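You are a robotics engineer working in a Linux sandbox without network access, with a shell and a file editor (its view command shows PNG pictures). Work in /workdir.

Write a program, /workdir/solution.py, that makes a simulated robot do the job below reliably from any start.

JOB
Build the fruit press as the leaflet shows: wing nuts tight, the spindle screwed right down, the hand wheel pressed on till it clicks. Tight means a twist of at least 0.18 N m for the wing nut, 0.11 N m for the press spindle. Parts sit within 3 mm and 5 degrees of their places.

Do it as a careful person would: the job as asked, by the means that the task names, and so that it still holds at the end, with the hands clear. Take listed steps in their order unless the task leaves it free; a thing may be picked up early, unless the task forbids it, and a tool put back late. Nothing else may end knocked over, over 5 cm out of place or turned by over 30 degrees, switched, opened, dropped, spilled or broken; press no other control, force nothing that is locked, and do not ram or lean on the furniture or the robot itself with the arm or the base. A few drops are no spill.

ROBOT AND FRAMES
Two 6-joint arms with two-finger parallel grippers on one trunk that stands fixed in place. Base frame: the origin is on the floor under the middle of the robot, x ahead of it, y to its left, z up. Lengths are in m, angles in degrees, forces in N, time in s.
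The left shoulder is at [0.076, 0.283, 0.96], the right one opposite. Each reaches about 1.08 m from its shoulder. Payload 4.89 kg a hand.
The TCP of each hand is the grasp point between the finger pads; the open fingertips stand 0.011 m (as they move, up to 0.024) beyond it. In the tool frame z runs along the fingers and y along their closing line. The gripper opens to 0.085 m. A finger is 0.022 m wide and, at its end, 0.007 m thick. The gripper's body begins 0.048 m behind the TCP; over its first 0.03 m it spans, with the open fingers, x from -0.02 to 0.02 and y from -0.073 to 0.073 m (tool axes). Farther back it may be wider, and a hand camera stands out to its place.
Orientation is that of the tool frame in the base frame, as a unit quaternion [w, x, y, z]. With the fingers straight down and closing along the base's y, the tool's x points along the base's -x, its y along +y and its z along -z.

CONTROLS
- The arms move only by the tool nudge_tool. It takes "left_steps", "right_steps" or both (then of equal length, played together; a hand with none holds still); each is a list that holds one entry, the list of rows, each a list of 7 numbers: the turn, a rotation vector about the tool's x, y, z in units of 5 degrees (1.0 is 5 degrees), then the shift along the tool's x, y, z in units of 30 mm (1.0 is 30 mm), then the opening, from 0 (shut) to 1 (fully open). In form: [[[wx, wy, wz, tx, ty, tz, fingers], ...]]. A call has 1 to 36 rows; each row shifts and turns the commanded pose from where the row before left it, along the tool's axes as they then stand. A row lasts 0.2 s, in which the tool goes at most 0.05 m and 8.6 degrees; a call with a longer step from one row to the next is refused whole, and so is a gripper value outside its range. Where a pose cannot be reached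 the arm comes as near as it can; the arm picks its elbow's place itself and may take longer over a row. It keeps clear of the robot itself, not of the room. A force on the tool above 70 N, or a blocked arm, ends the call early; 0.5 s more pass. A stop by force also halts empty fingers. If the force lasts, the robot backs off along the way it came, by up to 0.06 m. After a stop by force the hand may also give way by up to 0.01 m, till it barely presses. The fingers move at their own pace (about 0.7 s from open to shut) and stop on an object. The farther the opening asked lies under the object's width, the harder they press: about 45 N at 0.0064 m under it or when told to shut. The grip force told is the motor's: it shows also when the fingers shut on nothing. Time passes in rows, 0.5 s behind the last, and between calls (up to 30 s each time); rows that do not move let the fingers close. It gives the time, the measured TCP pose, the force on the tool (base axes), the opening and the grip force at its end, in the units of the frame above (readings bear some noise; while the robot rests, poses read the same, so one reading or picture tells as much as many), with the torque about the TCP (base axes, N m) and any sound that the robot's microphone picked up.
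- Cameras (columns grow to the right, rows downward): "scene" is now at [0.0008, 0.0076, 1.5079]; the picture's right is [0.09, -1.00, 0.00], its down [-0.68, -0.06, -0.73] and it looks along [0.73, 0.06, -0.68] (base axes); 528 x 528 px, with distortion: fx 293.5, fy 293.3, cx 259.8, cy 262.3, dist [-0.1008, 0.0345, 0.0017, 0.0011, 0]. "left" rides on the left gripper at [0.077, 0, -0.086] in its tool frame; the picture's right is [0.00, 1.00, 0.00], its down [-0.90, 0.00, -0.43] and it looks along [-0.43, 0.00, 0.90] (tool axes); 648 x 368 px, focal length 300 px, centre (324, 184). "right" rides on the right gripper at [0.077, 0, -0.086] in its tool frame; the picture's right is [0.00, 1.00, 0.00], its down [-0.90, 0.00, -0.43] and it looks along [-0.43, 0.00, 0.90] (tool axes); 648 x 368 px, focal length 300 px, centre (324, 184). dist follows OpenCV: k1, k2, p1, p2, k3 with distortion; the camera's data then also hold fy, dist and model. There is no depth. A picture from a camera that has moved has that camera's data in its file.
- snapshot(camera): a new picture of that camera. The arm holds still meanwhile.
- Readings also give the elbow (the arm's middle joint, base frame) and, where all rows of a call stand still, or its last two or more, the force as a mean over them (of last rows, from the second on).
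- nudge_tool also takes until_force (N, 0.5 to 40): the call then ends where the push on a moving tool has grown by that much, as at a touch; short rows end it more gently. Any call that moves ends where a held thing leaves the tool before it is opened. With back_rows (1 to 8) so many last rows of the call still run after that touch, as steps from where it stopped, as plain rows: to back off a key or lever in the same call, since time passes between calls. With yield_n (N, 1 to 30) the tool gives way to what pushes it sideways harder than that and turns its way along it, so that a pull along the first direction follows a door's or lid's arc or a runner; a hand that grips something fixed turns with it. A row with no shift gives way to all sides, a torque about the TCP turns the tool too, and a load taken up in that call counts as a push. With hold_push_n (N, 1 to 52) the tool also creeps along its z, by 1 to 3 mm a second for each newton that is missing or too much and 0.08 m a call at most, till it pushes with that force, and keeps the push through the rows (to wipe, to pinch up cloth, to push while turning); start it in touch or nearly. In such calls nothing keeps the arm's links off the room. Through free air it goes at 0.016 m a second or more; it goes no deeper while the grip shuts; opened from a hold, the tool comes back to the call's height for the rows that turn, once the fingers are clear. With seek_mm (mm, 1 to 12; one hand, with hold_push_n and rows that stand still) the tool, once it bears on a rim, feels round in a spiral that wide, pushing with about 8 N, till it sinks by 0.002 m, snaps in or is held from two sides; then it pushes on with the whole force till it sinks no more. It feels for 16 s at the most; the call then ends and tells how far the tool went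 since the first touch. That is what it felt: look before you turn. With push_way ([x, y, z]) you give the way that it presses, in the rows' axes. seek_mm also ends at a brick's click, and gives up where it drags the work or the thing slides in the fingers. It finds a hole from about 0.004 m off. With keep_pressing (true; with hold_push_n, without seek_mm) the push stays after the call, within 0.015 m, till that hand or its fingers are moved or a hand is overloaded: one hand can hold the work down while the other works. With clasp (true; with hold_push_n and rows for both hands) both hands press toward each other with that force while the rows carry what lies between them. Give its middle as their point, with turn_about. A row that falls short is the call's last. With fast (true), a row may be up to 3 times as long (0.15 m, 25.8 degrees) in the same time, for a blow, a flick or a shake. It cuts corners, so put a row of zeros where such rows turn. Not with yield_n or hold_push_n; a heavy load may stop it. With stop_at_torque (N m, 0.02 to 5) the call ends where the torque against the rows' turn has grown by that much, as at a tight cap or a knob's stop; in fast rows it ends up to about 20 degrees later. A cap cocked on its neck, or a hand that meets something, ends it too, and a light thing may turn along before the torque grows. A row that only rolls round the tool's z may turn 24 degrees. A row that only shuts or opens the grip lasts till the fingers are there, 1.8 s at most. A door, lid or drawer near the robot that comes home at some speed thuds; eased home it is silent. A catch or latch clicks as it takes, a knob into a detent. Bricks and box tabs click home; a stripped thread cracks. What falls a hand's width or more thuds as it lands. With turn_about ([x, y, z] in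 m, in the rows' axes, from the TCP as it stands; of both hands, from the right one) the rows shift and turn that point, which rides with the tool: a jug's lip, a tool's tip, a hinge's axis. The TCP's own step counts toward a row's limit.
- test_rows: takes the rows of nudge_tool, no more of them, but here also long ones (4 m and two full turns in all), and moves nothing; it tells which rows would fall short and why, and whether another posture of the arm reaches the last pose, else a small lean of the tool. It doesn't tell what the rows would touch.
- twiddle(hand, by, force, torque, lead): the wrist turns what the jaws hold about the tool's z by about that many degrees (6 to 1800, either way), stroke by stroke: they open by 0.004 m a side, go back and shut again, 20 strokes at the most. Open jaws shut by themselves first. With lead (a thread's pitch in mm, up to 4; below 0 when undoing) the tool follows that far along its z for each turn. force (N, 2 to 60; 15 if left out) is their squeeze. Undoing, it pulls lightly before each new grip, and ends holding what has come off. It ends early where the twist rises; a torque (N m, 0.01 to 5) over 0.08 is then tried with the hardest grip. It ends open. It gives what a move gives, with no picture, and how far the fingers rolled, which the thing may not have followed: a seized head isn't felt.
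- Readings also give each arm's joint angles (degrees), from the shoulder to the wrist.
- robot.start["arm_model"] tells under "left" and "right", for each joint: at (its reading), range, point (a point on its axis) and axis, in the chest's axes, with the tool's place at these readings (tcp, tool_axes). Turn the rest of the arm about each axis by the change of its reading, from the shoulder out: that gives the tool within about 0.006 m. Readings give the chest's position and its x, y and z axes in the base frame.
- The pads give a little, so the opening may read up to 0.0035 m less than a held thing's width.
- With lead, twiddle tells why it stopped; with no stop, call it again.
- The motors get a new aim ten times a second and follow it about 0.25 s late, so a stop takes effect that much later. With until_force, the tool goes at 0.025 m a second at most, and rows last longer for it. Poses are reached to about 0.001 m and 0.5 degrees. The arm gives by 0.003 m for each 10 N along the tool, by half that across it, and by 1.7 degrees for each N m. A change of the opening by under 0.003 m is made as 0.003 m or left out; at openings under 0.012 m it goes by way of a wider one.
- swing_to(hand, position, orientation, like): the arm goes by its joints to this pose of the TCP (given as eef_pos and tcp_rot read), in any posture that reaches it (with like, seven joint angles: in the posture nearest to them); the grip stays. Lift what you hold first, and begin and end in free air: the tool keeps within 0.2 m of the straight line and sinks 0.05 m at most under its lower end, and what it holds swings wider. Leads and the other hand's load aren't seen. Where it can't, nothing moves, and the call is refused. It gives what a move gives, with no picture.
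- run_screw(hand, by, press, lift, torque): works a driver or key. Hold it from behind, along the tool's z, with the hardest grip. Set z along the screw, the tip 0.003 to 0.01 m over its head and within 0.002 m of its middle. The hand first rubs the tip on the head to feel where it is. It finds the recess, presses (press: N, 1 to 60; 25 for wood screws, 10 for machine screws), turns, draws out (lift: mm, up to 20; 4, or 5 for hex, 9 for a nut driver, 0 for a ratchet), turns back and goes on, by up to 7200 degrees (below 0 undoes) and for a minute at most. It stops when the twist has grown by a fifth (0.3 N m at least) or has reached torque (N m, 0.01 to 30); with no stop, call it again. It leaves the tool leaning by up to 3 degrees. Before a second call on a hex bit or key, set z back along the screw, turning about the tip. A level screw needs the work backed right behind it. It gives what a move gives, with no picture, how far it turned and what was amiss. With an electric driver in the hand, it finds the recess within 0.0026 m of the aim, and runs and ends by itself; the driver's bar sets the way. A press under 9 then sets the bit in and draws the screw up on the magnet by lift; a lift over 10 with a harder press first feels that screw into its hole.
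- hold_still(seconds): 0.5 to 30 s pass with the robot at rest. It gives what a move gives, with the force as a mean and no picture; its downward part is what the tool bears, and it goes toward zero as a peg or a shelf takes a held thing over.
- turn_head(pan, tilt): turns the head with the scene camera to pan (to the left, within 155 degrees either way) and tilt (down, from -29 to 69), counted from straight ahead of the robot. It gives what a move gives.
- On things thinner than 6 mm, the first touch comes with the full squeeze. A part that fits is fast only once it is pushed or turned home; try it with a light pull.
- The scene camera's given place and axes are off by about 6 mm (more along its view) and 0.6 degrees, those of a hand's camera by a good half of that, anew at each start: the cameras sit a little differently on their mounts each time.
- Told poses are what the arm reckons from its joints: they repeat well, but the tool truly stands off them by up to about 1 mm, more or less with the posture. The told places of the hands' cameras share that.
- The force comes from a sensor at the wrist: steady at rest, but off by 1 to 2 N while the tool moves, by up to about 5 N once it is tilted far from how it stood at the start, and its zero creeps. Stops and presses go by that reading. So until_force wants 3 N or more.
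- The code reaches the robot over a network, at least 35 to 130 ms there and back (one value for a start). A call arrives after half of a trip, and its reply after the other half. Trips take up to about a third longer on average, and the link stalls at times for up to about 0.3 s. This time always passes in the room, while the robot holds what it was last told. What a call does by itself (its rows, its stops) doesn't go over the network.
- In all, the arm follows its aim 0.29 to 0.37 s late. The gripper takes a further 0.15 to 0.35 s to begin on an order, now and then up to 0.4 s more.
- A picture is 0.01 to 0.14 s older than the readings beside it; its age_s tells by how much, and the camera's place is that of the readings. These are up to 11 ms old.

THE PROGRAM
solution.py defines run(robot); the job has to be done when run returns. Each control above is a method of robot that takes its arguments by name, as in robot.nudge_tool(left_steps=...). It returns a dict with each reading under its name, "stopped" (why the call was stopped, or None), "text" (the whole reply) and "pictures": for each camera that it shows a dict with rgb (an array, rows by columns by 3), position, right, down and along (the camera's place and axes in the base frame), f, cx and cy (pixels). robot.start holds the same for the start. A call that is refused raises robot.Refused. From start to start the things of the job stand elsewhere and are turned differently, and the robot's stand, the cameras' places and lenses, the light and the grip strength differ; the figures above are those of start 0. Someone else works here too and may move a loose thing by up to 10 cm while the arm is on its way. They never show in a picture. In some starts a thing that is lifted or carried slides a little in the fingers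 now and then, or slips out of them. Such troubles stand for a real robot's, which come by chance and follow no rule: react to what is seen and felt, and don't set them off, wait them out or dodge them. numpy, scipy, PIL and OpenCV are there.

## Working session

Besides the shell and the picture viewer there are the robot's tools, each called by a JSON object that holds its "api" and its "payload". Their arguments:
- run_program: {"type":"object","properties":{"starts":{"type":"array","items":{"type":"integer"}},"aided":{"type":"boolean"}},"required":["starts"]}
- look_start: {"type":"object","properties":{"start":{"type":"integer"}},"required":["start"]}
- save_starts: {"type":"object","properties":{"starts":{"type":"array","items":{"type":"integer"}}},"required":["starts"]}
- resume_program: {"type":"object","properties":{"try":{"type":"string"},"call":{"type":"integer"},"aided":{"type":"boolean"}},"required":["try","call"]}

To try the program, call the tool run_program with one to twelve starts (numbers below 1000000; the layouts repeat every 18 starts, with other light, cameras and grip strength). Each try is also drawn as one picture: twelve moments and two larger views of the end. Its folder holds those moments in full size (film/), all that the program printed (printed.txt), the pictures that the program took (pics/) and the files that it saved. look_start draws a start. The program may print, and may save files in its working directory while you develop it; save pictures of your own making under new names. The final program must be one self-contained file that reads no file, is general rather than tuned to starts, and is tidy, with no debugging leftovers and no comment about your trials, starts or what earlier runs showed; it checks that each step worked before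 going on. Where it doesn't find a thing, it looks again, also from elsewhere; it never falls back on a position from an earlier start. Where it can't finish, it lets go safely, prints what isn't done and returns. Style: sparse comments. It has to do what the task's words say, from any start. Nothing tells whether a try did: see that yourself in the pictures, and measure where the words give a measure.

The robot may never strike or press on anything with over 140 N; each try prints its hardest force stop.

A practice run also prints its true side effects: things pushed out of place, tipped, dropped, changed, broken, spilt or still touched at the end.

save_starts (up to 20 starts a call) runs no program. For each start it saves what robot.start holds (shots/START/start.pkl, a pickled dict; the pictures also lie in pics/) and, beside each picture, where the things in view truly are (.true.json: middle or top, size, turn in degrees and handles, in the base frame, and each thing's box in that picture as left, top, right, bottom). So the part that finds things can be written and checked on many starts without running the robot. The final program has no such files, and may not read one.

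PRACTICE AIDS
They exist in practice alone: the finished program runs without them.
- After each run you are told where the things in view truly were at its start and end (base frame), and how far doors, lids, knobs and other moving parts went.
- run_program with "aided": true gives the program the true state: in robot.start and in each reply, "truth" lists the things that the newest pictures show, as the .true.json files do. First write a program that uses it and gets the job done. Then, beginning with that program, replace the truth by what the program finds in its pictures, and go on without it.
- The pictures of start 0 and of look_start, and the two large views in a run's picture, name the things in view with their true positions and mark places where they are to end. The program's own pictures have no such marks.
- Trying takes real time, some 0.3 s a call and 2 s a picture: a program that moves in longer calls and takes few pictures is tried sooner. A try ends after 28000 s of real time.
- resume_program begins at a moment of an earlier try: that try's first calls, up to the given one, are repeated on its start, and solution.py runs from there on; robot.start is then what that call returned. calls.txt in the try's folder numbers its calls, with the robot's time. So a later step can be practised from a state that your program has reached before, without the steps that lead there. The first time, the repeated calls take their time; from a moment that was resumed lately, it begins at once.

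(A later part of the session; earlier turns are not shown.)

{"api": "run_program", "payload": {"starts": [0,1,2,3,4,5,7,10,11,14,16,17], "aided": true}}

```text
start 0: the program ran to its end; ended at 90 s after 70 calls; force stops 0; side effects: none; picture: runs/004_start0/film.png
truly, at the start (base frame, m): press base middle [0.836, 0.062, 0.834], turned -91.0 degrees; oak stave middle [0.781, 0.48, 0.797], turned -97.0 degrees; oak stave middle [0.774, 0.427, 0.797], turned -97.0 degrees; oak stave middle [0.791, 0.556, 0.787], turned -167.0 degrees; oak stave middle [0.729, 0.17, 0.756], turned -110.0 degrees; oak stave middle [0.706, 0.251, 0.787], turned -67.0 degrees; oak stave middle [0.67, 0.515, 0.787], turned 159.0 degrees; oak stave middle [0.729, 0.562, 0.787], turned 48.0 degrees; oak stave middle [0.832, 0.366, 0.797], turned -97.0 degrees; oak stave middle [0.677, 0.308, 0.787], turned 12.0 degrees; oak stave middle [0.833, 0.231, 0.797], turned -121.0 degrees; pulp strainer middle [0.73, -0.165, 0.785], turned 54.0 degrees; top hoop middle [0.935, 0.398, 0.76], turned -97.0 degrees; pressing plate middle [0.747, -0.31, 0.787], turned -175.0 degrees; crossbar middle [0.932, -0.219, 0.776], turned -88.0 degrees; spacer tube middle [0.884, 0.269, 0.802], turned -97.0 degrees
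truly, at the end (base frame, m): press base middle [0.836, 0.062, 0.834], turned -91.0 degrees; oak stave middle [0.781, 0.48, 0.797], turned -97.0 degrees; oak stave middle [0.774, 0.427, 0.797], turned -97.0 degrees; oak stave middle [0.791, 0.556, 0.787], turned -167.0 degrees; oak stave middle [0.729, 0.17, 0.756], turned -110.0 degrees; oak stave middle [0.706, 0.251, 0.787], turned -67.0 degrees; oak stave middle [0.67, 0.515, 0.787], turned 159.0 degrees; oak stave middle [0.729, 0.562, 0.787], turned 48.0 degrees; oak stave middle [0.832, 0.366, 0.797], turned -97.0 degrees; oak stave middle [0.677, 0.308, 0.787], turned 12.0 degrees; oak stave middle [0.833, 0.231, 0.797], turned -121.0 degrees; pulp strainer middle [0.73, -0.165, 0.785], turned 54.0 degrees; top hoop middle [0.935, 0.398, 0.76], turned -97.0 degrees; pressing plate middle [0.747, -0.31, 0.787], turned -175.0 degrees; crossbar middle [0.932, -0.219, 0.776], turned -88.0 degrees; spacer tube middle [0.884, 0.269, 0.802], turned -97.0 degrees
 0.0853 t 48.8
left go [0.55 0.45 1.05] err mm [ 0.3 -0.3  0.1] rot 0.47 q [-19.2, -1.2, 0.0, 105.0, 104.0, 90.2, -19.4] F [ 0.2 -0.5 -0.5] w 0.0853 t 53.1
right go [ 0.5507 -0.3     1.0502] err mm [-0.1  0.1  0.1] rot 0.38 q [-1.6, 0.9, 0.0, 102.8, 103.6, 90.0, 75.7] F [-0.9  0.1 -0.7] w 0.0853 t 55.9
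right go [0.8217 0.0469 0.9663] err mm [-1.5816  1.3046  0.6965] rot 0.34 q [22.4, 51.7, 0.0, 45.2, 111.7, 87.8, 152.5] F [-0.9 -0.9 -0.5] w 0.0853 t 59.2
right go [0.8213 0.0562 0.9668] err mm [ 0.1501 -0.3276  0.6058] rot 0.34 q [23.0, 56.4, 0.0, 34.5, 101.0, 88.3, 83.0] F [-0.8 -1.  -0.7] w 0.0853 t 61.9
right go [0.8109 0.0451 0.9738] err mm [ 0.37   -0.1755 -0.7308] rot 0.21 q [22.6, 53.2, 0.0, 39.8, 103.1, 88.6, 22.9] F [-0.8 -0.7 -0.8] w 0.0853 t 64.5
right go [0.8234 0.0346 0.9651] err mm [-0.0726 -0.0144  0.2785] rot 0.22 q [21.6, 54.6, 0.0, 38.3, 102.6, 88.2, -48.2] F [-0.2 -1.3 -0.8] w 0.0853 t 67.2
right go [0.7992 0.0149 0.9653] err mm [-0.65    0.3968 -0.5699] rot 0.34 q [20.3, 41.9, 0.0, 68.1, 134.7, 85.7, -138.7] F [-0.2 -0.6 -0.3] w 0.0853 t 70.5
right go [ 0.9346 -0.1534  0.9682] err mm [ 1.2373  0.0181 -0.8573] rot 0.25 q [8.0, 61.5, 0.0, 24.6, 95.9, 88.2, -142.0] F [-1.3 -0.2 -0.4] w 0.0853 t 72.5
right go [ 0.8635 -0.299   0.9684] err mm [-0.0892 -0.2422  0.133 ] rot 0.25 q [-1.5, 40.9, 0.0, 62.6, 113.4, 88.0, -151.5] F [-0.3  0.1 -0.7] w 0.0853 t 74.4
right go [ 0.7332 -0.3668  0.9685] err mm [ 0.2884 -0.2078  0.8453] rot 0.28 q [-7.7, 22.7, 0.0, 91.7, 124.2, 87.8, -157.7] F [-1.3 -0.1 -1.1] w 0.0853 t 76.1
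right go [ 0.7351 -0.1751  0.9681] err mm [ 0.963   0.7539 -0.1699] rot 0.41 q [8.6, 28.4, 0.0, 83.1, 121.0, 88.2, -141.1] F [-0.9 -0.5 -1.3] w 0.0853 t 78.0
right go [ 0.7361 -0.1743  0.9679] err mm [ 0.1 -0.3  0.5] rot 0.21 q [8.5, 28.3, 0.0, 83.1, 121.0, 88.0, -65.2] F [-0.9 -0.8 -0.9] w 0.0853 t 80.9
right go [ 0.742  -0.158   0.9695] err mm [-0.6886  0.7     0.025 ] rot 0.43 q [10.4, 34.1, 0.0, 70.8, 105.0, 89.8, 10.1] F [-0.9 -0.3 -0.3] w 0.0853 t 83.8
right go [ 0.742  -0.358   0.9695] err mm [-0.3886 -0.9     0.225 ] rot 0.38 q [-6.3, 27.9, 0.0, 80.6, 108.5, 89.7, -6.1] F [-1.1 -0.4  0.4] w 0.0853 t 85.9
right go [ 0.872  -0.288   0.9695] err mm [ 0.2114  0.7    -0.875 ] rot 0.84 q [0.0, 49.4, 0.0, 44.2, 93.2, 90.4, 0.2] F [-1.  -0.5 -0.2] w 0.0853 t 87.6
right go [ 0.9077 -0.1478  0.9736] err mm [-0.9275  0.0044  0.03  ] rot 0.41 q [8.7, 54.3, 0.0, 37.7, 102.3, 88.4, 8.7] F [-1.2 -1.3 -1.5] w 0.0853 t 89.4
99.02941870689392

start 1: the program ran to its end; ended at 116 s after 73 calls; force stops 0; side effects: none; picture: runs/004_start1/film.png
truly, at the start (base frame, m): press base middle [0.76, 0.22, 0.834], turned -90.0 degrees; oak stave middle [0.714, 0.619, 0.797], turned -91.0 degrees; oak stave middle [0.713, 0.566, 0.797], turned -91.0 degrees; oak stave middle [0.745, 0.535, 0.797], turned -59.0 degrees; oak stave middle [0.659, 0.436, 0.787], turned -138.0 degrees; oak stave middle [0.689, 0.324, 0.745], turned 9.0 degrees; oak stave middle [0.839, 0.696, 0.787], turned -16.0 degrees; oak stave middle [0.615, 0.526, 0.745], turned -64.0 degrees; oak stave middle [0.777, 0.512, 0.797], turned -91.0 degrees; oak stave middle [0.618, 0.331, 0.787], turned 32.0 degrees; oak stave middle [0.619, 0.255, 0.787], turned 159.0 degrees;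 pulp strainer middle [0.705, -0.041, 0.785], turned -88.0 degrees; top hoop middle [0.876, 0.555, 0.76], turned -91.0 degrees; pressing plate middle [0.683, -0.263, 0.785], turned 15.0 degrees; crossbar middle [0.892, -0.104, 0.776], turned -88.0 degrees; spacer tube middle [0.841, 0.421, 0.802], turned -91.0 degrees
truly, at the end (base frame, m): press base middle [0.76, 0.22, 0.834], turned -90.0 degrees; oak stave middle [0.714, 0.619, 0.797], turned -91.0 degrees; oak stave middle [0.713, 0.566, 0.797], turned -91.0 degrees; oak stave middle [0.745, 0.535, 0.797], turned -59.0 degrees; oak stave middle [0.659, 0.436, 0.787], turned -138.0 degrees; oak stave middle [0.689, 0.324, 0.745], turned 9.0 degrees; oak stave middle [0.839, 0.696, 0.787], turned -16.0 degrees; oak stave middle [0.615, 0.526, 0.745], turned -64.0 degrees; oak stave middle [0.777, 0.512, 0.797], turned -91.0 degrees; oak stave middle [0.618, 0.331, 0.787], turned 32.0 degrees; oak stave middle [0.619, 0.255, 0.787], turned 159.0 degrees; pulp strainer middle [0.705, -0.041, 0.785], turned -88.0 degrees; top hoop middle [0.876, 0.555, 0.76], turned -91.0 degrees; pressing plate middle [0.683, -0.263, 0.785], turned 15.0 degrees; crossbar middle [0.892, -0.104, 0.776], turned -88.0 degrees; spacer tube middle [0.841, 0.421, 0.802], turned -91.0 degrees
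.8  0. ] w 0.0852 t 75.1
left go [0.55 0.45 1.05] err mm [ 0.8 -0.2  0.3] rot 0.0 q [-19.3, -1.1, 0.0, 104.7, 103.7, 89.9, -19.3] F [ 0.1 -0.4 -0.2] w 0.0852 t 78.9
right go [ 0.5503 -0.3006  1.0503] err mm [-0.7  0.2  0. ] rot 0.32 q [-1.6, 0.7, 0.0, 103.0, 103.8, 90.1, 81.0] F [0.5 0.4 0. ] w 0.0852 t 81.8
right go [0.7507 0.198  0.9664] err mm [-1.0428  1.2769  0.2642] rot 0.24 q [33.0, 59.3, 0.0, 30.9, 104.9, 87.6, 163.2] F [-0.2  0.3 -0.7] w 0.0852 t 85.3
right go [0.7338 0.2005 0.9733] err mm [-0.0189 -1.0438 -0.2158] rot 0.61 q [33.6, 55.9, 0.0, 36.7, 107.9, 87.9, 93.6] F [0.9 0.5 0.1] w 0.0852 t 87.8
right go [0.7428 0.1994 0.9652] err mm [ 0.5744  0.5468 -0.1914] rot 0.43 q [33.5, 64.6, 0.0, 18.9, 93.0, 88.7, 33.5] F [ 0.6  0.3 -0.6] w 0.0852 t 90.2
right go [0.7485 0.184  0.9738] err mm [-0.0625 -0.4281  0.4372] rot 0.61 q [32.4, 61.1, 0.0, 24.7, 96.1, 88.3, -37.1] F [ 0.8  0.4 -0.4] w 0.0852 t 92.8
right go [0.732  0.1574 0.9735] err mm [-0.4495  0.1277  0.9756] rot 0.05 q [30.7, 45.6, 0.0, 60.0, 130.2, 85.3, -128.3] F [ 0.2  1.  -0.8] w 0.0852 t 95.9
right go [ 0.8609 -0.0008  0.9678] err mm [ 0.5292 -0.3853 -1.3451] rot 0.29 q [18.6, 58.4, 0.0, 30.8, 98.9, 88.2, -131.4] F [ 0.1  0.5 -1. ] w 0.0852 t 98.0
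right go [ 0.7892 -0.1473  0.9681] err mm [-0.6375  0.2128  0.0444] rot 0.36 q [9.9, 36.1, 0.0, 70.8, 116.7, 87.8, -139.7] F [ 0.2  0.4 -0.6] w 0.0852 t 99.7
right go [ 0.6589 -0.2165  0.9681] err mm [-0.1301  0.9973  1.2997] rot 0.26 q [5.8, 17.3, 0.0, 99.3, 126.3, 87.9, -144.0] F [ 0.5  1.1 -0.3] w 0.0852 t 101.3
right go [ 0.6626 -0.0236  0.9677] err mm [-0.5602 -0.9319 -0.9561] rot 0.14 q [21.9, 28.5, 0.0, 83.3, 121.5, 88.0, -128.0] F [ 0.4 -0.6 -0.5] w 0.0852 t 103.9
right go [ 0.662  -0.0245  0.9667] err mm [0.2 0.7 0.5] rot 0.24 q [21.9, 28.5, 0.0, 83.1, 121.3, 88.0, -52.1] F [ 0.2 -0.5 -0.8] w 0.0852 t 107.6
right go [0.666  0.     0.9695] err mm [-0.4886  0.5     0.025 ] rot 0.26 q [24.3, 35.2, 0.0, 68.9, 104.0, 90.2, 24.4] F [ 0.6  0.4 -1. ] w 0.0852 t 110.2
right go [ 0.666  -0.2     0.9695] err mm [-0.0886 -0.7    -1.375 ] rot 0.38 q [7.8, 22.7, 0.0, 88.5, 111.3, 89.7, 7.6] F [0.4 0.9 0.4] w 0.0852 t 112.2
right go [ 0.796  -0.13    0.9695] err mm [ 0.8114 -0.4    -0.375 ] rot 0.28 q [11.7, 43.6, 0.0, 54.7, 98.1, 89.9, 11.6] F [ 0.4  0.5 -0.3] w 0.0852 t 113.9
right go [0.8341 0.0046 0.9738] err mm [ 0.2081  0.3472 -0.3626] rot 0.52 q [19.8, 53.4, 0.0, 39.4, 102.6, 89.1, 19.9] F [ 0.4  0.4 -0.8] w 0.0852 t 115.4
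118.72443342208862

start 2: the program ran to its end; ended at 86 s after 70 calls; force stops 0; side effects: none; picture: runs/004_start2/film.png
truly, at the start (base frame, m): press base middle [0.825, 0.16, 0.834], turned -88.0 degrees; oak stave middle [0.755, 0.582, 0.797], turned -88.0 degrees; oak stave middle [0.757, 0.529, 0.797], turned -88.0 degrees; oak stave middle [0.792, 0.514, 0.797], turned -93.0 degrees; oak stave middle [0.733, 0.395, 0.797], turned -111.0 degrees; oak stave middle [0.802, 0.355, 0.797], turned 56.0 degrees; oak stave middle [0.827, 0.63, 0.787], turned -19.0 degrees; oak stave middle [0.769, 0.666, 0.787], turned 114.0 degrees; oak stave middle [0.824, 0.479, 0.797], turned -88.0 degrees; oak stave middle [0.984, 0.284, 0.745], turned 17.0 degrees; oak stave middle [0.672, 0.165, 0.787], turned 79.0 degrees; pulp strainer middle [0.759, -0.096, 0.785], turned -95.0 degrees; top hoop middle [0.92, 0.528, 0.76], turned -88.0 degrees; pressing plate middle [0.706, -0.334, 0.782], turned 77.0 degrees; crossbar middle [0.937, -0.183, 0.776], turned -95.0 degrees; spacer tube middle [0.893, 0.392, 0.802], turned -88.0 degrees
truly, at the end (base frame, m): press base middle [0.825, 0.16, 0.834], turned -88.0 degrees; oak stave middle [0.755, 0.582, 0.797], turned -88.0 degrees; oak stave middle [0.757, 0.529, 0.797], turned -88.0 degrees; oak stave middle [0.792, 0.514, 0.797], turned -93.0 degrees; oak stave middle [0.733, 0.395, 0.797], turned -111.0 degrees; oak stave middle [0.802, 0.355, 0.797], turned 56.0 degrees; oak stave middle [0.827, 0.63, 0.787], turned -19.0 degrees; oak stave middle [0.769, 0.666, 0.787], turned 114.0 degrees; oak stave middle [0.824, 0.479, 0.797], turned -88.0 degrees; oak stave middle [0.984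, 0.284, 0.745], turned 17.0 degrees; oak stave middle [0.672, 0.165, 0.787], turned 79.0 degrees; pulp strainer middle [0.759, -0.096, 0.785], turned -95.0 degrees; top hoop middle [0.92, 0.528, 0.76], turned -88.0 degrees; crossbar middle [0.937, -0.183, 0.776], turned -95.0 degrees; spacer tube middle [0.893, 0.392, 0.802], turned -88.0 degrees; spacer tube middle [0.963, 0.395, 0.802], turned -88.0 degrees
0.6 -0.7] w 0.0851 t 46.7
left go [0.55 0.45 1.05] err mm [ 0.4  1.1 -1.9] rot 0.34 q [-19.5, -1.2, 0.0, 105.3, 104.4, 89.9, -19.5] F [ 0.2  0.6 -0.8] w 0.0851 t 50.0
right go [ 0.5497 -0.3     1.0496] err mm [0.1 0.3 0.1] rot 0.45 q [-1.6, 0.7, 0.0, 103.0, 103.8, 90.1, 78.6] F [ 0.1  0.1 -0.1] w 0.0851 t 52.8
right go [0.8131 0.1413 0.9664] err mm [-1.1744  0.4849  1.5172] rot 0.46 q [27.9, 62.5, 0.0, 24.7, 102.1, 87.5, 158.0] F [ 1.  -0.1 -0.2] w 0.0851 t 56.5
right go [0.7961 0.144  0.973 ] err mm [-0.1592  0.0897  0.1352] rot 0.23 q [28.7, 59.5, 0.0, 29.7, 103.9, 88.2, 88.9] F [ 0.9 -0.4 -0.4] w 0.0851 t 59.1
right go [0.7888 0.1311 0.9694] err mm [ 0.0545  0.2623 -0.1585] rot 0.23 q [28.1, 55.9, 0.0, 37.2, 108.1, 87.7, 28.4] F [ 1.   0.1 -0.2] w 0.0851 t 61.5
right go [0.7989 0.1169 0.9692] err mm [ 0.5468 -0.4729  0.7618] rot 0.33 q [26.9, 56.2, 0.0, 36.4, 107.1, 87.5, -42.9] F [ 0.6  0.5 -0.2] w 0.0851 t 64.1
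right go [0.7921 0.1032 0.9741] err mm [ 0.0902  0.3654 -0.527 ] rot 0.36 q [25.8, 47.8, 0.0, 56.2, 128.9, 85.7, -133.2] F [ 1.5  0.1 -0.4] w 0.0851 t 67.3
right go [ 0.9105 -0.0645  0.9652] err mm [-0.6092 -0.4353 -1.2181] rot 0.29 q [13.6, 57.9, 0.0, 34.0, 106.5, 87.3, -136.0] F [ 0.5  0.3 -0.1] w 0.0851 t 69.6
right go [ 0.8533 -0.2045  0.9682] err mm [-0.7912  0.0242 -0.7026] rot 0.22 q [5.3, 42.3, 0.0, 60.3, 112.6, 88.1, -144.6] F [0.5 0.5 0. ] w 0.0851 t 71.2
right go [ 0.7229 -0.2731  0.9683] err mm [-0.6286  1.3444 -0.4692] rot 0.54 q [0.4, 23.1, 0.0, 91.1, 124.0, 87.8, -148.9] F [ 0.   0.1 -0.2] w 0.0851 t 72.8
right go [ 0.7257 -0.0806  0.9679] err mm [-0.7459  0.2829  0.84  ] rot 0.36 q [16.1, 31.8, 0.0, 77.7, 119.3, 88.0, -134.1] F [ 0.5 -0.1 -0.3] w 0.0851 t 74.6
right go [ 0.725  -0.0803  0.9687] err mm [0. 0. 0.] rot 0.35 q [16.1, 31.8, 0.0, 77.7, 119.3, 88.1, -57.7] F [ 0.8 -0.1  0.1] w 0.0851 t 77.4
right go [ 0.731  -0.06    0.9695] err mm [ 0.2114 -0.4    -0.475 ] rot 0.28 q [18.1, 38.8, 0.0, 62.9, 101.5, 90.1, 17.9] F [-0.2  0.1  0. ] w 0.0851 t 80.1
right go [ 0.731  -0.26    0.9695] err mm [ 0.1114  0.4    -0.375 ] rot 0.26 q [2.2, 28.7, 0.0, 79.3, 108.0, 89.9, 1.9] F [-0.4  0.  -0.2] w 0.0851 t 81.9
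right go [ 0.861  -0.19    0.9695] err mm [ 0.7114 -0.6     0.625 ] rot 0.43 q [6.8, 51.1, 0.0, 41.0, 92.2, 90.3, 7.1] F [-0.1 -0.3  0.6] w 0.0851 t 83.5
right go [ 0.8979 -0.0529  0.9737] err mm [-0.9649  0.4867  0.7373] rot 0.46 q [14.8, 60.7, 0.0, 25.3, 96.2, 88.2, 15.0] F [ 0.3  0.2 -0.3] w 0.0851 t 85.5
96.26266074180603

start 3: the program ran to its end; ended at 93 s after 69 calls; force stops 0; side effects: none; picture: runs/004_start3/film.png
truly, at the start (base frame, m): press base middle [0.777, 0.107, 0.834], turned -93.0 degrees; oak stave middle [0.709, 0.531, 0.797], turned -91.0 degrees; oak stave middle [0.708, 0.478, 0.797], turned -91.0 degrees; oak stave middle [0.757, 0.592, 0.787], turned 131.0 degrees; oak stave middle [0.619, 0.14, 0.787], turned 78.0 degrees; oak stave middle [0.617, 0.361, 0.787], turned -99.0 degrees; oak stave middle [0.648, 0.532, 0.787], turned -91.0 degrees; oak stave middle [0.687, 0.604, 0.787], turned -125.0 degrees; oak stave middle [0.772, 0.424, 0.797], turned -91.0 degrees; oak stave middle [0.686, 0.237, 0.745], turned 157.0 degrees; oak stave middle [0.94, 0.293, 0.797], turned 150.0 degrees; pulp strainer middle [0.659, -0.118, 0.785], turned 5.0 degrees; top hoop middle [0.871, 0.467, 0.76], turned -91.0 degrees; pressing plate middle [0.702, -0.361, 0.783], turned -17.0 degrees; crossbar middle [0.892, -0.185, 0.776], turned -87.0 degrees; spacer tube middle [0.835, 0.333, 0.802], turned -91.0 degrees
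truly, at the end (base frame, m): press base middle [0.777, 0.107, 0.834], turned -93.0 degrees; oak stave middle [0.709, 0.531, 0.797], turned -91.0 degrees; oak stave middle [0.708, 0.478, 0.797], turned -91.0 degrees; oak stave middle [0.757, 0.592, 0.787], turned 131.0 degrees; oak stave middle [0.619, 0.14, 0.787], turned 78.0 degrees; oak stave middle [0.617, 0.361, 0.787], turned -99.0 degrees; oak stave middle [0.648, 0.532, 0.787], turned -91.0 degrees; oak stave middle [0.687, 0.604, 0.787], turned -125.0 degrees; oak stave middle [0.772, 0.424, 0.797], turned -91.0 degrees; oak stave middle [0.686, 0.237, 0.745], turned 157.0 degrees; oak stave middle [0.94, 0.293, 0.797], turned 150.0 degrees; pulp strainer middle [0.659, -0.118, 0.785], turned 5.0 degrees; top hoop middle [0.871, 0.467, 0.76], turned -91.0 degrees; pressing plate middle [0.702, -0.361, 0.783], turned -17.0 degrees; crossbar middle [0.892, -0.185, 0.776], turned -87.0 degrees; spacer tube middle [0.835, 0.333, 0.802], turned -91.0 degrees
 w 0.0852 t 51.5
left go [0.55 0.45 1.05] err mm [-0.7 -0.6 -0.6] rot 0.23 q [-19.3, -1.4, 0.0, 105.2, 104.0, 90.0, -19.4] F [ 0.1  0.4 -0.3] w 0.0852 t 55.8
right go [ 0.5498 -0.3001  1.0507] err mm [0.2 0.4 0. ] rot 0.32 q [-1.6, 0.8, 0.0, 102.8, 103.6, 90.1, 77.6] F [0.1 0.3 0.1] w 0.0852 t 58.6
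right go [0.7646 0.0889 0.9664] err mm [ 0.952  -0.5028 -0.1712] rot 0.27 q [26.2, 47.6, 0.0, 53.0, 115.3, 87.5, 156.6] F [ 0.5  0.4 -0.9] w 0.0852 t 61.8
right go [0.7763 0.1083 0.9689] err mm [ 0.5216 -0.3847  0.1051] rot 0.25 q [27.5, 59.9, 0.0, 26.0, 90.9, 89.4, 87.8] F [ 0.3 -0.2 -0.7] w 0.0852 t 64.6
right go [0.7703 0.0979 0.9679] err mm [-0.2066  0.0931 -0.4413] rot 0.15 q [27.1, 56.7, 0.0, 32.3, 94.0, 89.2, 27.1] F [ 0.7 -0.3 -0.2] w 0.0852 t 67.1
right go [0.7657 0.0776 0.965 ] err mm [ 0.1135 -0.1406  0.5734] rot 0.28 q [25.8, 49.6, 0.0, 47.4, 106.6, 88.3, -44.1] F [ 0.9  0.4 -0.6] w 0.0852 t 69.8
right go [0.7433 0.0513 0.9742] err mm [-0.6176  0.416  -0.2269] rot 0.21 q [23.9, 37.7, 0.0, 74.1, 136.6, 85.2, -134.9] F [ 1.4  0.7 -1.2] w 0.0852 t 73.3
right go [ 0.8763 -0.1104  0.9681] err mm [ 0.1235 -0.1882  0.35  ] rot 0.28 q [11.4, 51.1, 0.0, 44.4, 105.5, 88.2, -138.7] F [ 0.4 -0.1 -0.4] w 0.0852 t 75.5
right go [ 0.8049 -0.2561  0.9683] err mm [-0.5088  0.161  -0.2731] rot 0.11 q [1.7, 33.9, 0.0, 74.4, 118.1, 88.1, -148.1] F [ 0.6  0.1 -0.2] w 0.0852 t 77.6
right go [ 0.6745 -0.3242  0.9684] err mm [-0.0312  0.6076  0.7437] rot 0.15 q [-4.5, 15.9, 0.0, 101.1, 126.6, 87.5, -154.3] F [ 0.4  0.1 -0.3] w 0.0852 t 79.4
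right go [ 0.6773 -0.1326  0.9679] err mm [ 0.4486  0.4156 -1.0207] rot 0.35 q [13.0, 23.5, 0.0, 90.8, 124.1, 88.2, -136.6] F [ 0.5  0.4 -0.8] w 0.0852 t 81.3
right go [ 0.6777 -0.1322  0.9669] err mm [-0.1 -0.2  0.4] rot 0.29 q [12.8, 23.4, 0.0, 90.9, 124.2, 87.8, -60.9] F [ 1.3  0.5 -0.9] w 0.0852 t 84.4
right go [ 0.683  -0.113   0.9695] err mm [ 0.0114 -0.1     0.025 ] rot 0.41 q [15.2, 29.2, 0.0, 78.5, 107.9, 90.4, 15.2] F [ 0.  -0.4 -0.3] w 0.0852 t 87.2
right go [ 0.683  -0.313   0.9695] err mm [ 0.1114 -0.3    -0.675 ] rot 0.43 q [-2.6, 21.2, 0.0, 90.4, 111.5, 89.7, -2.7] F [ 0.1 -0.5  0.1] w 0.0852 t 89.2
right go [ 0.813  -0.243   0.9695] err mm [-0.3886 -0.2    -0.175 ] rot 0.11 q [3.2, 40.5, 0.0, 60.0, 100.4, 90.0, 3.2] F [ 0.2 -0.6  0.1] w 0.0852 t 91.1
right go [ 0.8685 -0.0987  0.9678] err mm [ 0.4369  0.1885 -0.0173] rot 0.29 q [12.7, 54.7, 0.0, 36.0, 95.8, 89.5, 12.8] F [ 0.   0.1 -0.5] w 0.0852 t 93.0
99.37799859046936

start 4: the program ran to its end; ended at 120 s after 73 calls; force stops 0; side effects: none; picture: runs/004_start4/film.png
truly, at the start (base frame, m): press base middle [0.75, 0.203, 0.834], turned -93.0 degrees; oak stave middle [0.695, 0.631, 0.797], turned -90.0 degrees; oak stave middle [0.695, 0.578, 0.797], turned -90.0 degrees; oak stave middle [0.848, 0.326, 0.756], turned -4.0 degrees; oak stave middle [0.927, 0.354, 0.787], turned 107.0 degrees; oak stave middle [0.637, 0.499, 0.787], turned -7.0 degrees; oak stave middle [0.76, 0.525, 0.797], turned -90.0 degrees; oak stave middle [0.78, 0.373, 0.787], turned 45.0 degrees; oak stave middle [0.733, 0.424, 0.797], turned 126.0 degrees; pulp strainer middle [0.701, -0.012, 0.785], turned -92.0 degrees; top hoop middle [0.858, 0.57, 0.76], turned -90.0 degrees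; pressing plate middle [0.649, -0.164, 0.787], turned -80.0 degrees; crossbar middle [0.884, -0.088, 0.776], turned -92.0 degrees; spacer tube middle [0.825, 0.435, 0.802], turned -90.0 degrees; spacer tube middle [0.895, 0.435, 0.802], turned -90.0 degrees; wing nut middle [0.789, 0.015, 0.76], turned -92.0 degrees
truly, at the end (base frame, m): press base middle [0.75, 0.203, 0.834], turned -93.0 degrees; oak stave middle [0.695, 0.631, 0.797], turned -90.0 degrees; oak stave middle [0.695, 0.578, 0.797], turned -90.0 degrees; oak stave middle [0.773, 0.696, 0.787], turned 122.0 degrees; oak stave middle [0.848, 0.326, 0.756], turned -4.0 degrees; oak stave middle [0.927, 0.354, 0.787], turned 107.0 degrees; oak stave middle [0.637, 0.499, 0.787], turned -7.0 degrees; oak stave middle [0.822, 0.679, 0.787], turned 157.0 degrees; oak stave middle [0.76, 0.525, 0.797], turned -90.0 degrees; oak stave middle [0.78, 0.373, 0.787], turned 45.0 degrees; oak stave middle [0.733, 0.424, 0.797], turned 126.0 degrees; pulp strainer middle [0.701, -0.012, 0.785], turned -92.0 degrees; top hoop middle [0.858, 0.57, 0.76], turned -90.0 degrees; pressing plate middle [0.649, -0.164, 0.787], turned -80.0 degrees; crossbar middle [0.884, -0.088, 0.776], turned -92.0 degrees; spacer tube middle [0.825, 0.435, 0.802], turned -90.0 degrees
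.5
left go [0.55 0.45 1.05] err mm [-0.5  0.8 -1.4] rot 0.16 q [-19.5, -1.2, 0.0, 105.1, 104.0, 89.9, -19.6] F [-0.1  0.7  0.2] w 0.0851 t 81.7
right go [ 0.5504 -0.3     1.05  ] err mm [-0.1  0.7  0.3] rot 0.32 q [-1.5, 0.8, 0.0, 102.8, 103.7, 90.2, 80.8] F [ 0.2 -0.1 -0.2] w 0.0851 t 84.7
right go [0.7405 0.1812 0.9664] err mm [-1.0442  0.0521  0.9671] rot 0.2 q [32.3, 54.6, 0.0, 39.9, 109.3, 87.5, 162.6] F [-0.2 -0.4  1.2] w 0.0851 t 88.7
right go [0.7386 0.1928 0.9672] err mm [ 0.0297  0.2096 -0.1587] rot 0.14 q [33.3, 61.1, 0.0, 25.5, 96.6, 88.6, 93.2] F [ 0.  -0.2  1.2] w 0.0851 t 91.4
right go [0.7327 0.1825 0.9652] err mm [-0.1945 -0.4024  0.2175] rot 0.21 q [32.9, 57.7, 0.0, 32.3, 100.1, 88.5, 33.2] F [-0.5 -0.1  1. ] w 0.0851 t 94.0
right go [0.7383 0.1672 0.9738] err mm [-0.1236  0.7161 -0.2709] rot 0.21 q [31.9, 56.6, 0.0, 33.3, 99.8, 88.6, -37.9] F [-0.3  0.2  0.7] w 0.0851 t 96.8
right go [0.7217 0.1408 0.9736] err mm [ 0.3172 -0.5717  0.1319] rot 0.23 q [30.0, 42.8, 0.0, 65.1, 132.6, 85.3, -128.8] F [-0.2 -1.   2.3] w 0.0851 t 100.2
right go [ 0.8507 -0.0175  0.9679] err mm [ 0.2951  0.5056 -0.765 ] rot 0.26 q [17.8, 54.2, 0.0, 38.8, 102.8, 88.0, -132.1] F [-0.2 -0.1  0.4] w 0.0851 t 102.3
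right go [ 0.7791 -0.1639  0.9681] err mm [-0.3631 -0.4413  0.7193] rot 0.35 q [8.9, 34.1, 0.0, 74.0, 117.7, 88.2, -141.1] F [-0.4 -0.1  0.5] w 0.0851 t 104.3
right go [ 0.6487 -0.2329  0.9681] err mm [-0.026   0.914  -0.5314] rot 0.4 q [4.2, 15.5, 0.0, 101.9, 127.2, 87.4, -145.3] F [-0.3 -0.1  0.4] w 0.0851 t 106.0
right go [ 0.6524 -0.0403  0.9677] err mm [-0.5572  0.669   0.2222] rot 0.38 q [21.1, 26.3, 0.0, 86.4, 122.4, 88.2, -128.7] F [-0.8 -0.2  0.3] w 0.0851 t 108.0
right go [ 0.6518 -0.0396  0.9679] err mm [ 0.  -0.4  0.2] rot 0.27 q [21.0, 26.3, 0.0, 86.5, 122.4, 88.0, -52.9] F [-0.2 -0.2  0.6] w 0.0851 t 111.2
right go [ 0.656  -0.017   0.9695] err mm [-0.1886 -0.7    -0.875 ] rot 0.16 q [23.3, 32.7, 0.0, 73.2, 105.9, 90.1, 23.2] F [-0.4 -0.4  0.1] w 0.0851 t 114.0
right go [ 0.656  -0.217   0.9695] err mm [ 0.2114 -0.3    -0.175 ] rot 0.28 q [6.5, 20.8, 0.0, 91.1, 112.0, 89.9, 6.3] F [-0.2  0.3 -0.5] w 0.0851 t 116.0
right go [ 0.786  -0.147   0.9695] err mm [-0.1886  0.6    -0.775 ] rot 0.32 q [10.7, 40.9, 0.0, 59.4, 100.3, 90.2, 11.0] F [-0.1 -0.8 -0.1] w 0.0851 t 117.7
right go [ 0.8422 -0.0042  0.9679] err mm [-0.0664 -0.4639  0.8354] rot 0.31 q [19.0, 58.5, 0.0, 28.7, 92.2, 89.1, 18.8] F [ 0.  -0.3  0.3] w 0.0851 t 119.5
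120.97228121757507

start 5: the program ran to its end; ended at 87 s after 70 calls; force stops 0; side effects: none; picture: runs/004_start5/film.png
truly, at the start (base frame, m): press base middle [0.812, 0.076, 0.834], turned -90.0 degrees; oak stave middle [0.761, 0.493, 0.797], turned -92.0 degrees; oak stave middle [0.759, 0.44, 0.797], turned -92.0 degrees; oak stave middle [0.839, 0.561, 0.787], turned -41.0 degrees; oak stave middle [0.95, 0.22, 0.787], turned -179.0 degrees; oak stave middle [0.975, 0.307, 0.755], turned -130.0 degrees; oak stave middle [0.756, 0.551, 0.787], turned 175.0 degrees; oak stave middle [0.682, 0.359, 0.787], turned -141.0 degrees; oak stave middle [0.822, 0.384, 0.797], turned -92.0 degrees; oak stave middle [0.848, 0.274, 0.797], turned -107.0 degrees; oak stave middle [1.021, 0.088, 0.787], turned 112.0 degrees; pulp strainer middle [0.747, -0.148, 0.785], turned -25.0 degrees; top hoop middle [0.921, 0.425, 0.76], turned -92.0 degrees; pressing plate middle [0.722, -0.386, 0.785], turned 45.0 degrees; crossbar middle [0.94, -0.235, 0.776], turned -90.0 degrees; spacer tube middle [0.883, 0.292, 0.802], turned -92.0 degrees
truly, at the end (base frame, m): press base middle [0.812, 0.076, 0.834], turned -90.0 degrees; oak stave middle [0.761, 0.493, 0.797], turned -92.0 degrees; oak stave middle [0.759, 0.44, 0.797], turned -92.0 degrees; oak stave middle [0.839, 0.561, 0.787], turned -41.0 degrees; oak stave middle [0.95, 0.22, 0.787], turned -179.0 degrees; oak stave middle [0.975, 0.307, 0.755], turned -130.0 degrees; oak stave middle [0.756, 0.551, 0.787], turned 175.0 degrees; oak stave middle [0.682, 0.359, 0.787], turned -141.0 degrees; oak stave middle [0.822, 0.384, 0.797], turned -92.0 degrees; oak stave middle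 [0.848, 0.274, 0.797], turned -107.0 degrees; oak stave middle [1.021, 0.088, 0.787], turned 112.0 degrees; pulp strainer middle [0.747, -0.148, 0.785], turned -25.0 degrees; top hoop middle [0.921, 0.425, 0.76], turned -92.0 degrees; crossbar middle [0.94, -0.235, 0.776], turned -90.0 degrees; spacer tube middle [0.883, 0.292, 0.802], turned -92.0 degrees; spacer tube middle [0.953, 0.289, 0.802], turned -92.0 degrees
F [0.4 0.9 0.3] w 0.0853 t 47.8
left go [0.55 0.45 1.05] err mm [0.9 0.8 0.1] rot 0.34 q [-19.5, -1.1, 0.0, 104.8, 103.9, 89.8, -19.6] F [ 0.5 -0.4 -0.9] w 0.0853 t 51.1
right go [ 0.5505 -0.3     1.0502] err mm [-0.3  0.1  0.2] rot 0.59 q [-1.5, 0.8, 0.0, 102.7, 103.4, 90.2, 76.2] F [0.4 0.  0.1] w 0.0853 t 53.9
right go [0.7983 0.0598 0.9663] err mm [ 1.2589 -1.3346  2.7709] rot 0.24 q [23.5, 49.4, 0.0, 49.5, 113.8, 87.7, 153.9] F [0.4 0.  0.2] w 0.0853 t 57.8
right go [0.8091 0.0767 0.9687] err mm [-0.0339  1.0664 -0.1606] rot 0.24 q [24.8, 63.0, 0.0, 20.0, 88.1, 89.2, 74.8] F [ 0.5 -0.4  0.3] w 0.0853 t 61.7
right go [0.8049 0.0676 0.9679] err mm [ 0.1292 -0.85   -0.512 ] rot 0.23 q [24.3, 60.4, 0.0, 25.2, 90.2, 89.3, 24.5] F [ 0.7 -0.1 -0.5] w 0.0853 t 63.8
right go [0.7998 0.0479 0.9651] err mm [0.0862 0.1853 0.2127] rot 0.22 q [23.1, 51.7, 0.0, 43.8, 105.5, 88.5, -46.8] F [0.9 0.3 0. ] w 0.0853 t 66.4
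right go [0.7764 0.0271 0.9651] err mm [ 0.0831  0.3061 -0.135 ] rot 0.25 q [21.5, 40.2, 0.0, 70.8, 135.3, 85.3, -137.5] F [ 1.3  0.  -0.4] w 0.0853 t 69.5
right go [ 0.9108 -0.1401  0.9681] err mm [ 0.1163 -0.2173 -0.0225] rot 0.27 q [9.1, 55.8, 0.0, 35.7, 101.6, 88.2, -140.8] F [ 0.4 -0.1 -0.5] w 0.0853 t 71.5
right go [ 0.8396 -0.2856  0.9683] err mm [ 0.2938 -0.3741  0.0619] rot 0.14 q [-0.6, 37.9, 0.0, 67.7, 115.5, 88.0, -150.6] F [ 0.5 -0.1 -0.1] w 0.0853 t 73.2
right go [ 0.7093 -0.3535  0.9684] err mm [-1.1894  0.5349  0.3744] rot 0.37 q [-6.9, 19.6, 0.0, 96.1, 125.5, 87.5, -156.4] F [ 0.3 -0.3 -0.5] w 0.0853 t 74.8
right go [ 0.7115 -0.1619  0.968 ] err mm [ 0.1171  0.1187 -1.1213] rot 0.72 q [10.1, 26.0, 0.0, 87.0, 122.8, 88.5, -139.9] F [ 0.6 -0.2 -0.6] w 0.0853 t 76.5
right go [ 0.7116 -0.1618  0.9669] err mm [ 0.5 -0.1  0.3] rot 0.46 q [9.9, 26.0, 0.0, 86.9, 122.7, 88.1, -64.3] F [ 0.6 -0.2 -0.4] w 0.0853 t 79.2
right go [ 0.718  -0.144   0.9695] err mm [-0.5886  0.4    -0.275 ] rot 0.34 q [12.1, 31.9, 0.0, 74.2, 106.0, 90.2, 12.2] F [ 0.2 -0.4 -0.8] w 0.0853 t 81.9
right go [ 0.718  -0.344   0.9695] err mm [ 0.8114 -0.3    -0.675 ] rot 0.16 q [-5.1, 25.2, 0.0, 84.7, 109.8, 89.9, -5.2] F [0.9 0.  0. ] w 0.0853 t 83.9
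right go [ 0.848  -0.274   0.9695] err mm [-0.1886  1.4     0.725 ] rot 0.26 q [1.0, 45.3, 0.0, 51.5, 96.5, 90.1, 1.0] F [ 0.2  0.  -0.2] w 0.0853 t 85.4
right go [ 0.9032 -0.129   0.9678] err mm [-0.221  -0.3756  0.599 ] rot 0.33 q [10.1, 60.1, 0.0, 25.8, 91.1, 89.1, 10.2] F [ 0.5  0.6 -1.4] w 0.0853 t 87.0
94.70900583267212

start 7: the program ran to its end; ended at 92 s after 70 calls; force stops 0; side effects: none; picture: runs/004_start7/film.png
truly, at the start (base frame, m): press base middle [0.803, 0.122, 0.834], turned -90.0 degrees; oak stave middle [0.757, 0.53, 0.797], turned -91.0 degrees; oak stave middle [0.755, 0.477, 0.797], turned -91.0 degrees; oak stave middle [0.886, 0.586, 0.787], turned -105.0 degrees; oak stave middle [0.684, 0.369, 0.787], turned 82.0 degrees; oak stave middle [1.019, 0.233, 0.787], turned 24.0 degrees; oak stave middle [0.671, 0.529, 0.787], turned -111.0 degrees; oak stave middle [0.67, 0.425, 0.787], turned -67.0 degrees; oak stave middle [0.819, 0.423, 0.797], turned -91.0 degrees; oak stave middle [0.922, 0.23, 0.756], turned 0.0 degrees; oak stave middle [0.683, 0.279, 0.787], turned -43.0 degrees; pulp strainer middle [0.735, -0.126, 0.785], turned 179.0 degrees; top hoop middle [0.918, 0.465, 0.76], turned -91.0 degrees; pressing plate middle [0.729, -0.289, 0.787], turned -124.0 degrees; crossbar middle [0.936, -0.219, 0.776], turned -87.0 degrees; spacer tube middle [0.882, 0.331, 0.802], turned -91.0 degrees
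truly, at the end (base frame, m): press base middle [0.803, 0.122, 0.834], turned -90.0 degrees; oak stave middle [0.757, 0.53, 0.797], turned -91.0 degrees; oak stave middle [0.755, 0.477, 0.797], turned -91.0 degrees; oak stave middle [0.886, 0.586, 0.787], turned -105.0 degrees; oak stave middle [0.684, 0.369, 0.787], turned 82.0 degrees; oak stave middle [1.019, 0.233, 0.787], turned 24.0 degrees; oak stave middle [0.671, 0.529, 0.787], turned -111.0 degrees; oak stave middle [0.67, 0.425, 0.787], turned -67.0 degrees; oak stave middle [0.819, 0.423, 0.797], turned -91.0 degrees; oak stave middle [0.922, 0.23, 0.756], turned 0.0 degrees; oak stave middle [0.683, 0.279, 0.787], turned -43.0 degrees; pulp strainer middle [0.735, -0.126, 0.785], turned 179.0 degrees; top hoop middle [0.918, 0.465, 0.76], turned -91.0 degrees; crossbar middle [0.936, -0.219, 0.776], turned -87.0 degrees; spacer tube middle [0.882, 0.331, 0.802], turned -91.0 degrees; spacer tube middle [0.952, 0.33, 0.802], turned -91.0 degrees
88.6, 6.1] F [0.7 0.6 0.1] w 0.0851 t 50.4
left go [0.55 0.45 1.05] err mm [ 0.3 -0.6  1.5] rot 0.23 q [-19.3, -1.2, 0.0, 104.7, 103.4, 89.8, -19.3] F [ 0.9 -1.1  0.3] w 0.0851 t 53.8
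right go [ 0.5502 -0.2999  1.0509] err mm [-0.1  0.   0. ] rot 0.34 q [-1.6, 0.8, 0.0, 102.8, 103.6, 90.1, 77.5] F [ 0.4 -0.1 -0.2] w 0.0851 t 56.6
right go [0.7906 0.104  0.9664] err mm [-0.162  -0.5237 -0.9687] rot 0.43 q [26.5, 53.1, 0.0, 42.8, 110.4, 87.9, 156.7] F [ 0.9 -0.2  0.7] w 0.0851 t 59.9
right go [0.7896 0.1143 0.9669] err mm [0.305  0.3878 0.0532] rot 0.35 q [27.3, 58.0, 0.0, 31.6, 99.9, 88.6, 87.6] F [ 1.  -0.1  0.2] w 0.0851 t 62.6
right go [0.7837 0.104  0.965 ] err mm [-0.1245 -0.2064  0.0505] rot 0.3 q [26.8, 55.5, 0.0, 36.5, 101.9, 88.2, 26.9] F [0.8 0.3 0.1] w 0.0851 t 65.2
right go [0.7916 0.0927 0.965 ] err mm [-0.0291 -0.3204 -0.1303] rot 0.17 q [26.0, 55.8, 0.0, 36.1, 101.5, 88.5, -44.0] F [0.7 0.3 0.4] w 0.0851 t 68.0
right go [0.7692 0.0665 0.9742] err mm [0.0424 0.6999 0.4529] rot 0.39 q [24.2, 41.8, 0.0, 66.9, 133.4, 85.3, -135.0] F [1.5 0.  1. ] w 0.0851 t 71.4
right go [ 0.9023 -0.0956  0.968 ] err mm [-1.1327 -0.9476 -0.8421] rot 0.36 q [12.0, 57.3, 0.0, 33.0, 100.2, 88.1, -137.7] F [0.5 0.3 0.1] w 0.0851 t 73.6
right go [ 0.831  -0.2414  0.9683] err mm [-0.2877  0.3882  1.7423] rot 0.17 q [2.7, 37.9, 0.0, 67.5, 115.1, 88.1, -147.1] F [0.7 0.1 0.1] w 0.0851 t 75.7
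right go [ 0.7006 -0.3097  0.9683] err mm [ 0.2823  0.7875 -0.1354] rot 0.39 q [-2.8, 19.5, 0.0, 96.4, 125.8, 88.0, -152.7] F [0.9 0.3 0.3] w 0.0851 t 77.5
right go [ 0.7033 -0.1177  0.9679] err mm [ 0.2076 -0.1009  0.2845] rot 0.39 q [13.5, 27.2, 0.0, 84.9, 121.6, 87.7, -136.5] F [ 0.7 -0.3  0.2] w 0.0851 t 79.6
right go [ 0.7035 -0.1178  0.9682] err mm [ 0.3 -0.1  0. ] rot 0.21 q [13.5, 27.3, 0.0, 84.9, 121.7, 87.9, -60.3] F [0.6 0.  0.2] w 0.0851 t 82.6
right go [ 0.709  -0.098   0.9695] err mm [-0.1886  0.      0.225 ] rot 0.11 q [15.8, 33.4, 0.0, 71.9, 105.2, 90.1, 15.8] F [-0.2 -0.3 -0.2] w 0.0851 t 85.4
right go [ 0.709  -0.298   0.9695] err mm [-1.0886 -0.5    -0.975 ] rot 0.36 q [-1.2, 24.7, 0.0, 85.6, 110.3, 89.7, -1.3] F [ 0.3 -0.1 -0.3] w 0.0851 t 87.8
right go [ 0.839  -0.228   0.9695] err mm [ 0.4114  0.2    -0.375 ] rot 0.36 q [4.2, 45.4, 0.0, 51.6, 97.0, 90.1, 4.6] F [0.3 0.1 0.2] w 0.0851 t 89.9
right go [ 0.8947 -0.0858  0.9678] err mm [ 0.0247 -0.0563 -0.4668] rot 0.32 q [13.1, 63.4, 0.0, 19.4, 87.5, 89.5, 3.0] F [ 0.4 -0.4  0.4] w 0.0851 t 91.6
102.11027312278748

start 10: the program ran to its end; ended at 93 s after 70 calls; force stops 0; side effects: none; picture: runs/004_start10/film.png
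truly, at the start (base frame, m): press base middle [0.824, 0.181, 0.834], turned -92.0 degrees; oak stave middle [0.767, 0.576, 0.797], turned -87.0 degrees; oak stave middle [0.769, 0.523, 0.797], turned -87.0 degrees; oak stave middle [0.675, 0.579, 0.787], turned 59.0 degrees; oak stave middle [0.948, 0.335, 0.754], turned -23.0 degrees; oak stave middle [1.003, 0.274, 0.787], turned -69.0 degrees; oak stave middle [0.787, 0.668, 0.787], turned 47.0 degrees; oak stave middle [0.69, 0.493, 0.787], turned 27.0 degrees; oak stave middle [0.836, 0.473, 0.797], turned -87.0 degrees; oak stave middle [0.672, 0.259, 0.787], turned 162.0 degrees; oak stave middle [1.007, 0.351, 0.797], turned -52.0 degrees; pulp strainer middle [0.723, -0.041, 0.785], turned -98.0 degrees; top hoop middle [0.932, 0.522, 0.76], turned -87.0 degrees; pressing plate middle [0.703, -0.176, 0.787], turned 13.0 degrees; crossbar middle [0.941, -0.124, 0.776], turned -91.0 degrees; spacer tube middle [0.905, 0.386, 0.802], turned -87.0 degrees
truly, at the end (base frame, m): press base middle [0.824, 0.181, 0.834], turned -92.0 degrees; oak stave middle [0.767, 0.576, 0.797], turned -87.0 degrees; oak stave middle [0.769, 0.523, 0.797], turned -87.0 degrees; oak stave middle [0.675, 0.579, 0.787], turned 59.0 degrees; oak stave middle [0.948, 0.335, 0.754], turned -23.0 degrees; oak stave middle [1.003, 0.274, 0.787], turned -69.0 degrees; oak stave middle [0.787, 0.668, 0.787], turned 47.0 degrees; oak stave middle [0.69, 0.493, 0.787], turned 27.0 degrees; oak stave middle [0.836, 0.473, 0.797], turned -87.0 degrees; oak stave middle [0.672, 0.259, 0.787], turned 162.0 degrees; oak stave middle [1.007, 0.351, 0.797], turned -52.0 degrees; pulp strainer middle [0.723, -0.041, 0.785], turned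 -98.0 degrees; top hoop middle [0.932, 0.522, 0.76], turned -87.0 degrees; pressing plate middle [0.703, -0.176, 0.787], turned 13.0 degrees; crossbar middle [0.941, -0.124, 0.776], turned -91.0 degrees; spacer tube middle [0.905, 0.386, 0.802], turned -87.0 degrees
1 0.6] w 0.0853 t 50.0
left go [0.55 0.45 1.05] err mm [-0.3  1.  -0.2] rot 0.32 q [-19.6, -1.3, 0.0, 105.1, 103.9, 89.7, -19.6] F [-0.3 -0.8 -0.4] w 0.0853 t 53.3
right go [ 0.5507 -0.3007  1.0507] err mm [-0.7  0.6 -0.6] rot 0.42 q [-1.6, 0.8, 0.0, 102.9, 103.7, 90.1, 79.1] F [ 0.3  0.1 -0.2] w 0.0853 t 56.5
right go [0.7998 0.1527 0.9726] err mm [-0.5131 -0.4099  2.3661] rot 0.41 q [28.6, 56.7, 0.0, 36.9, 113.7, 86.6, 159.0] F [-1.3 -1.5 -1.8] w 0.0853 t 60.9
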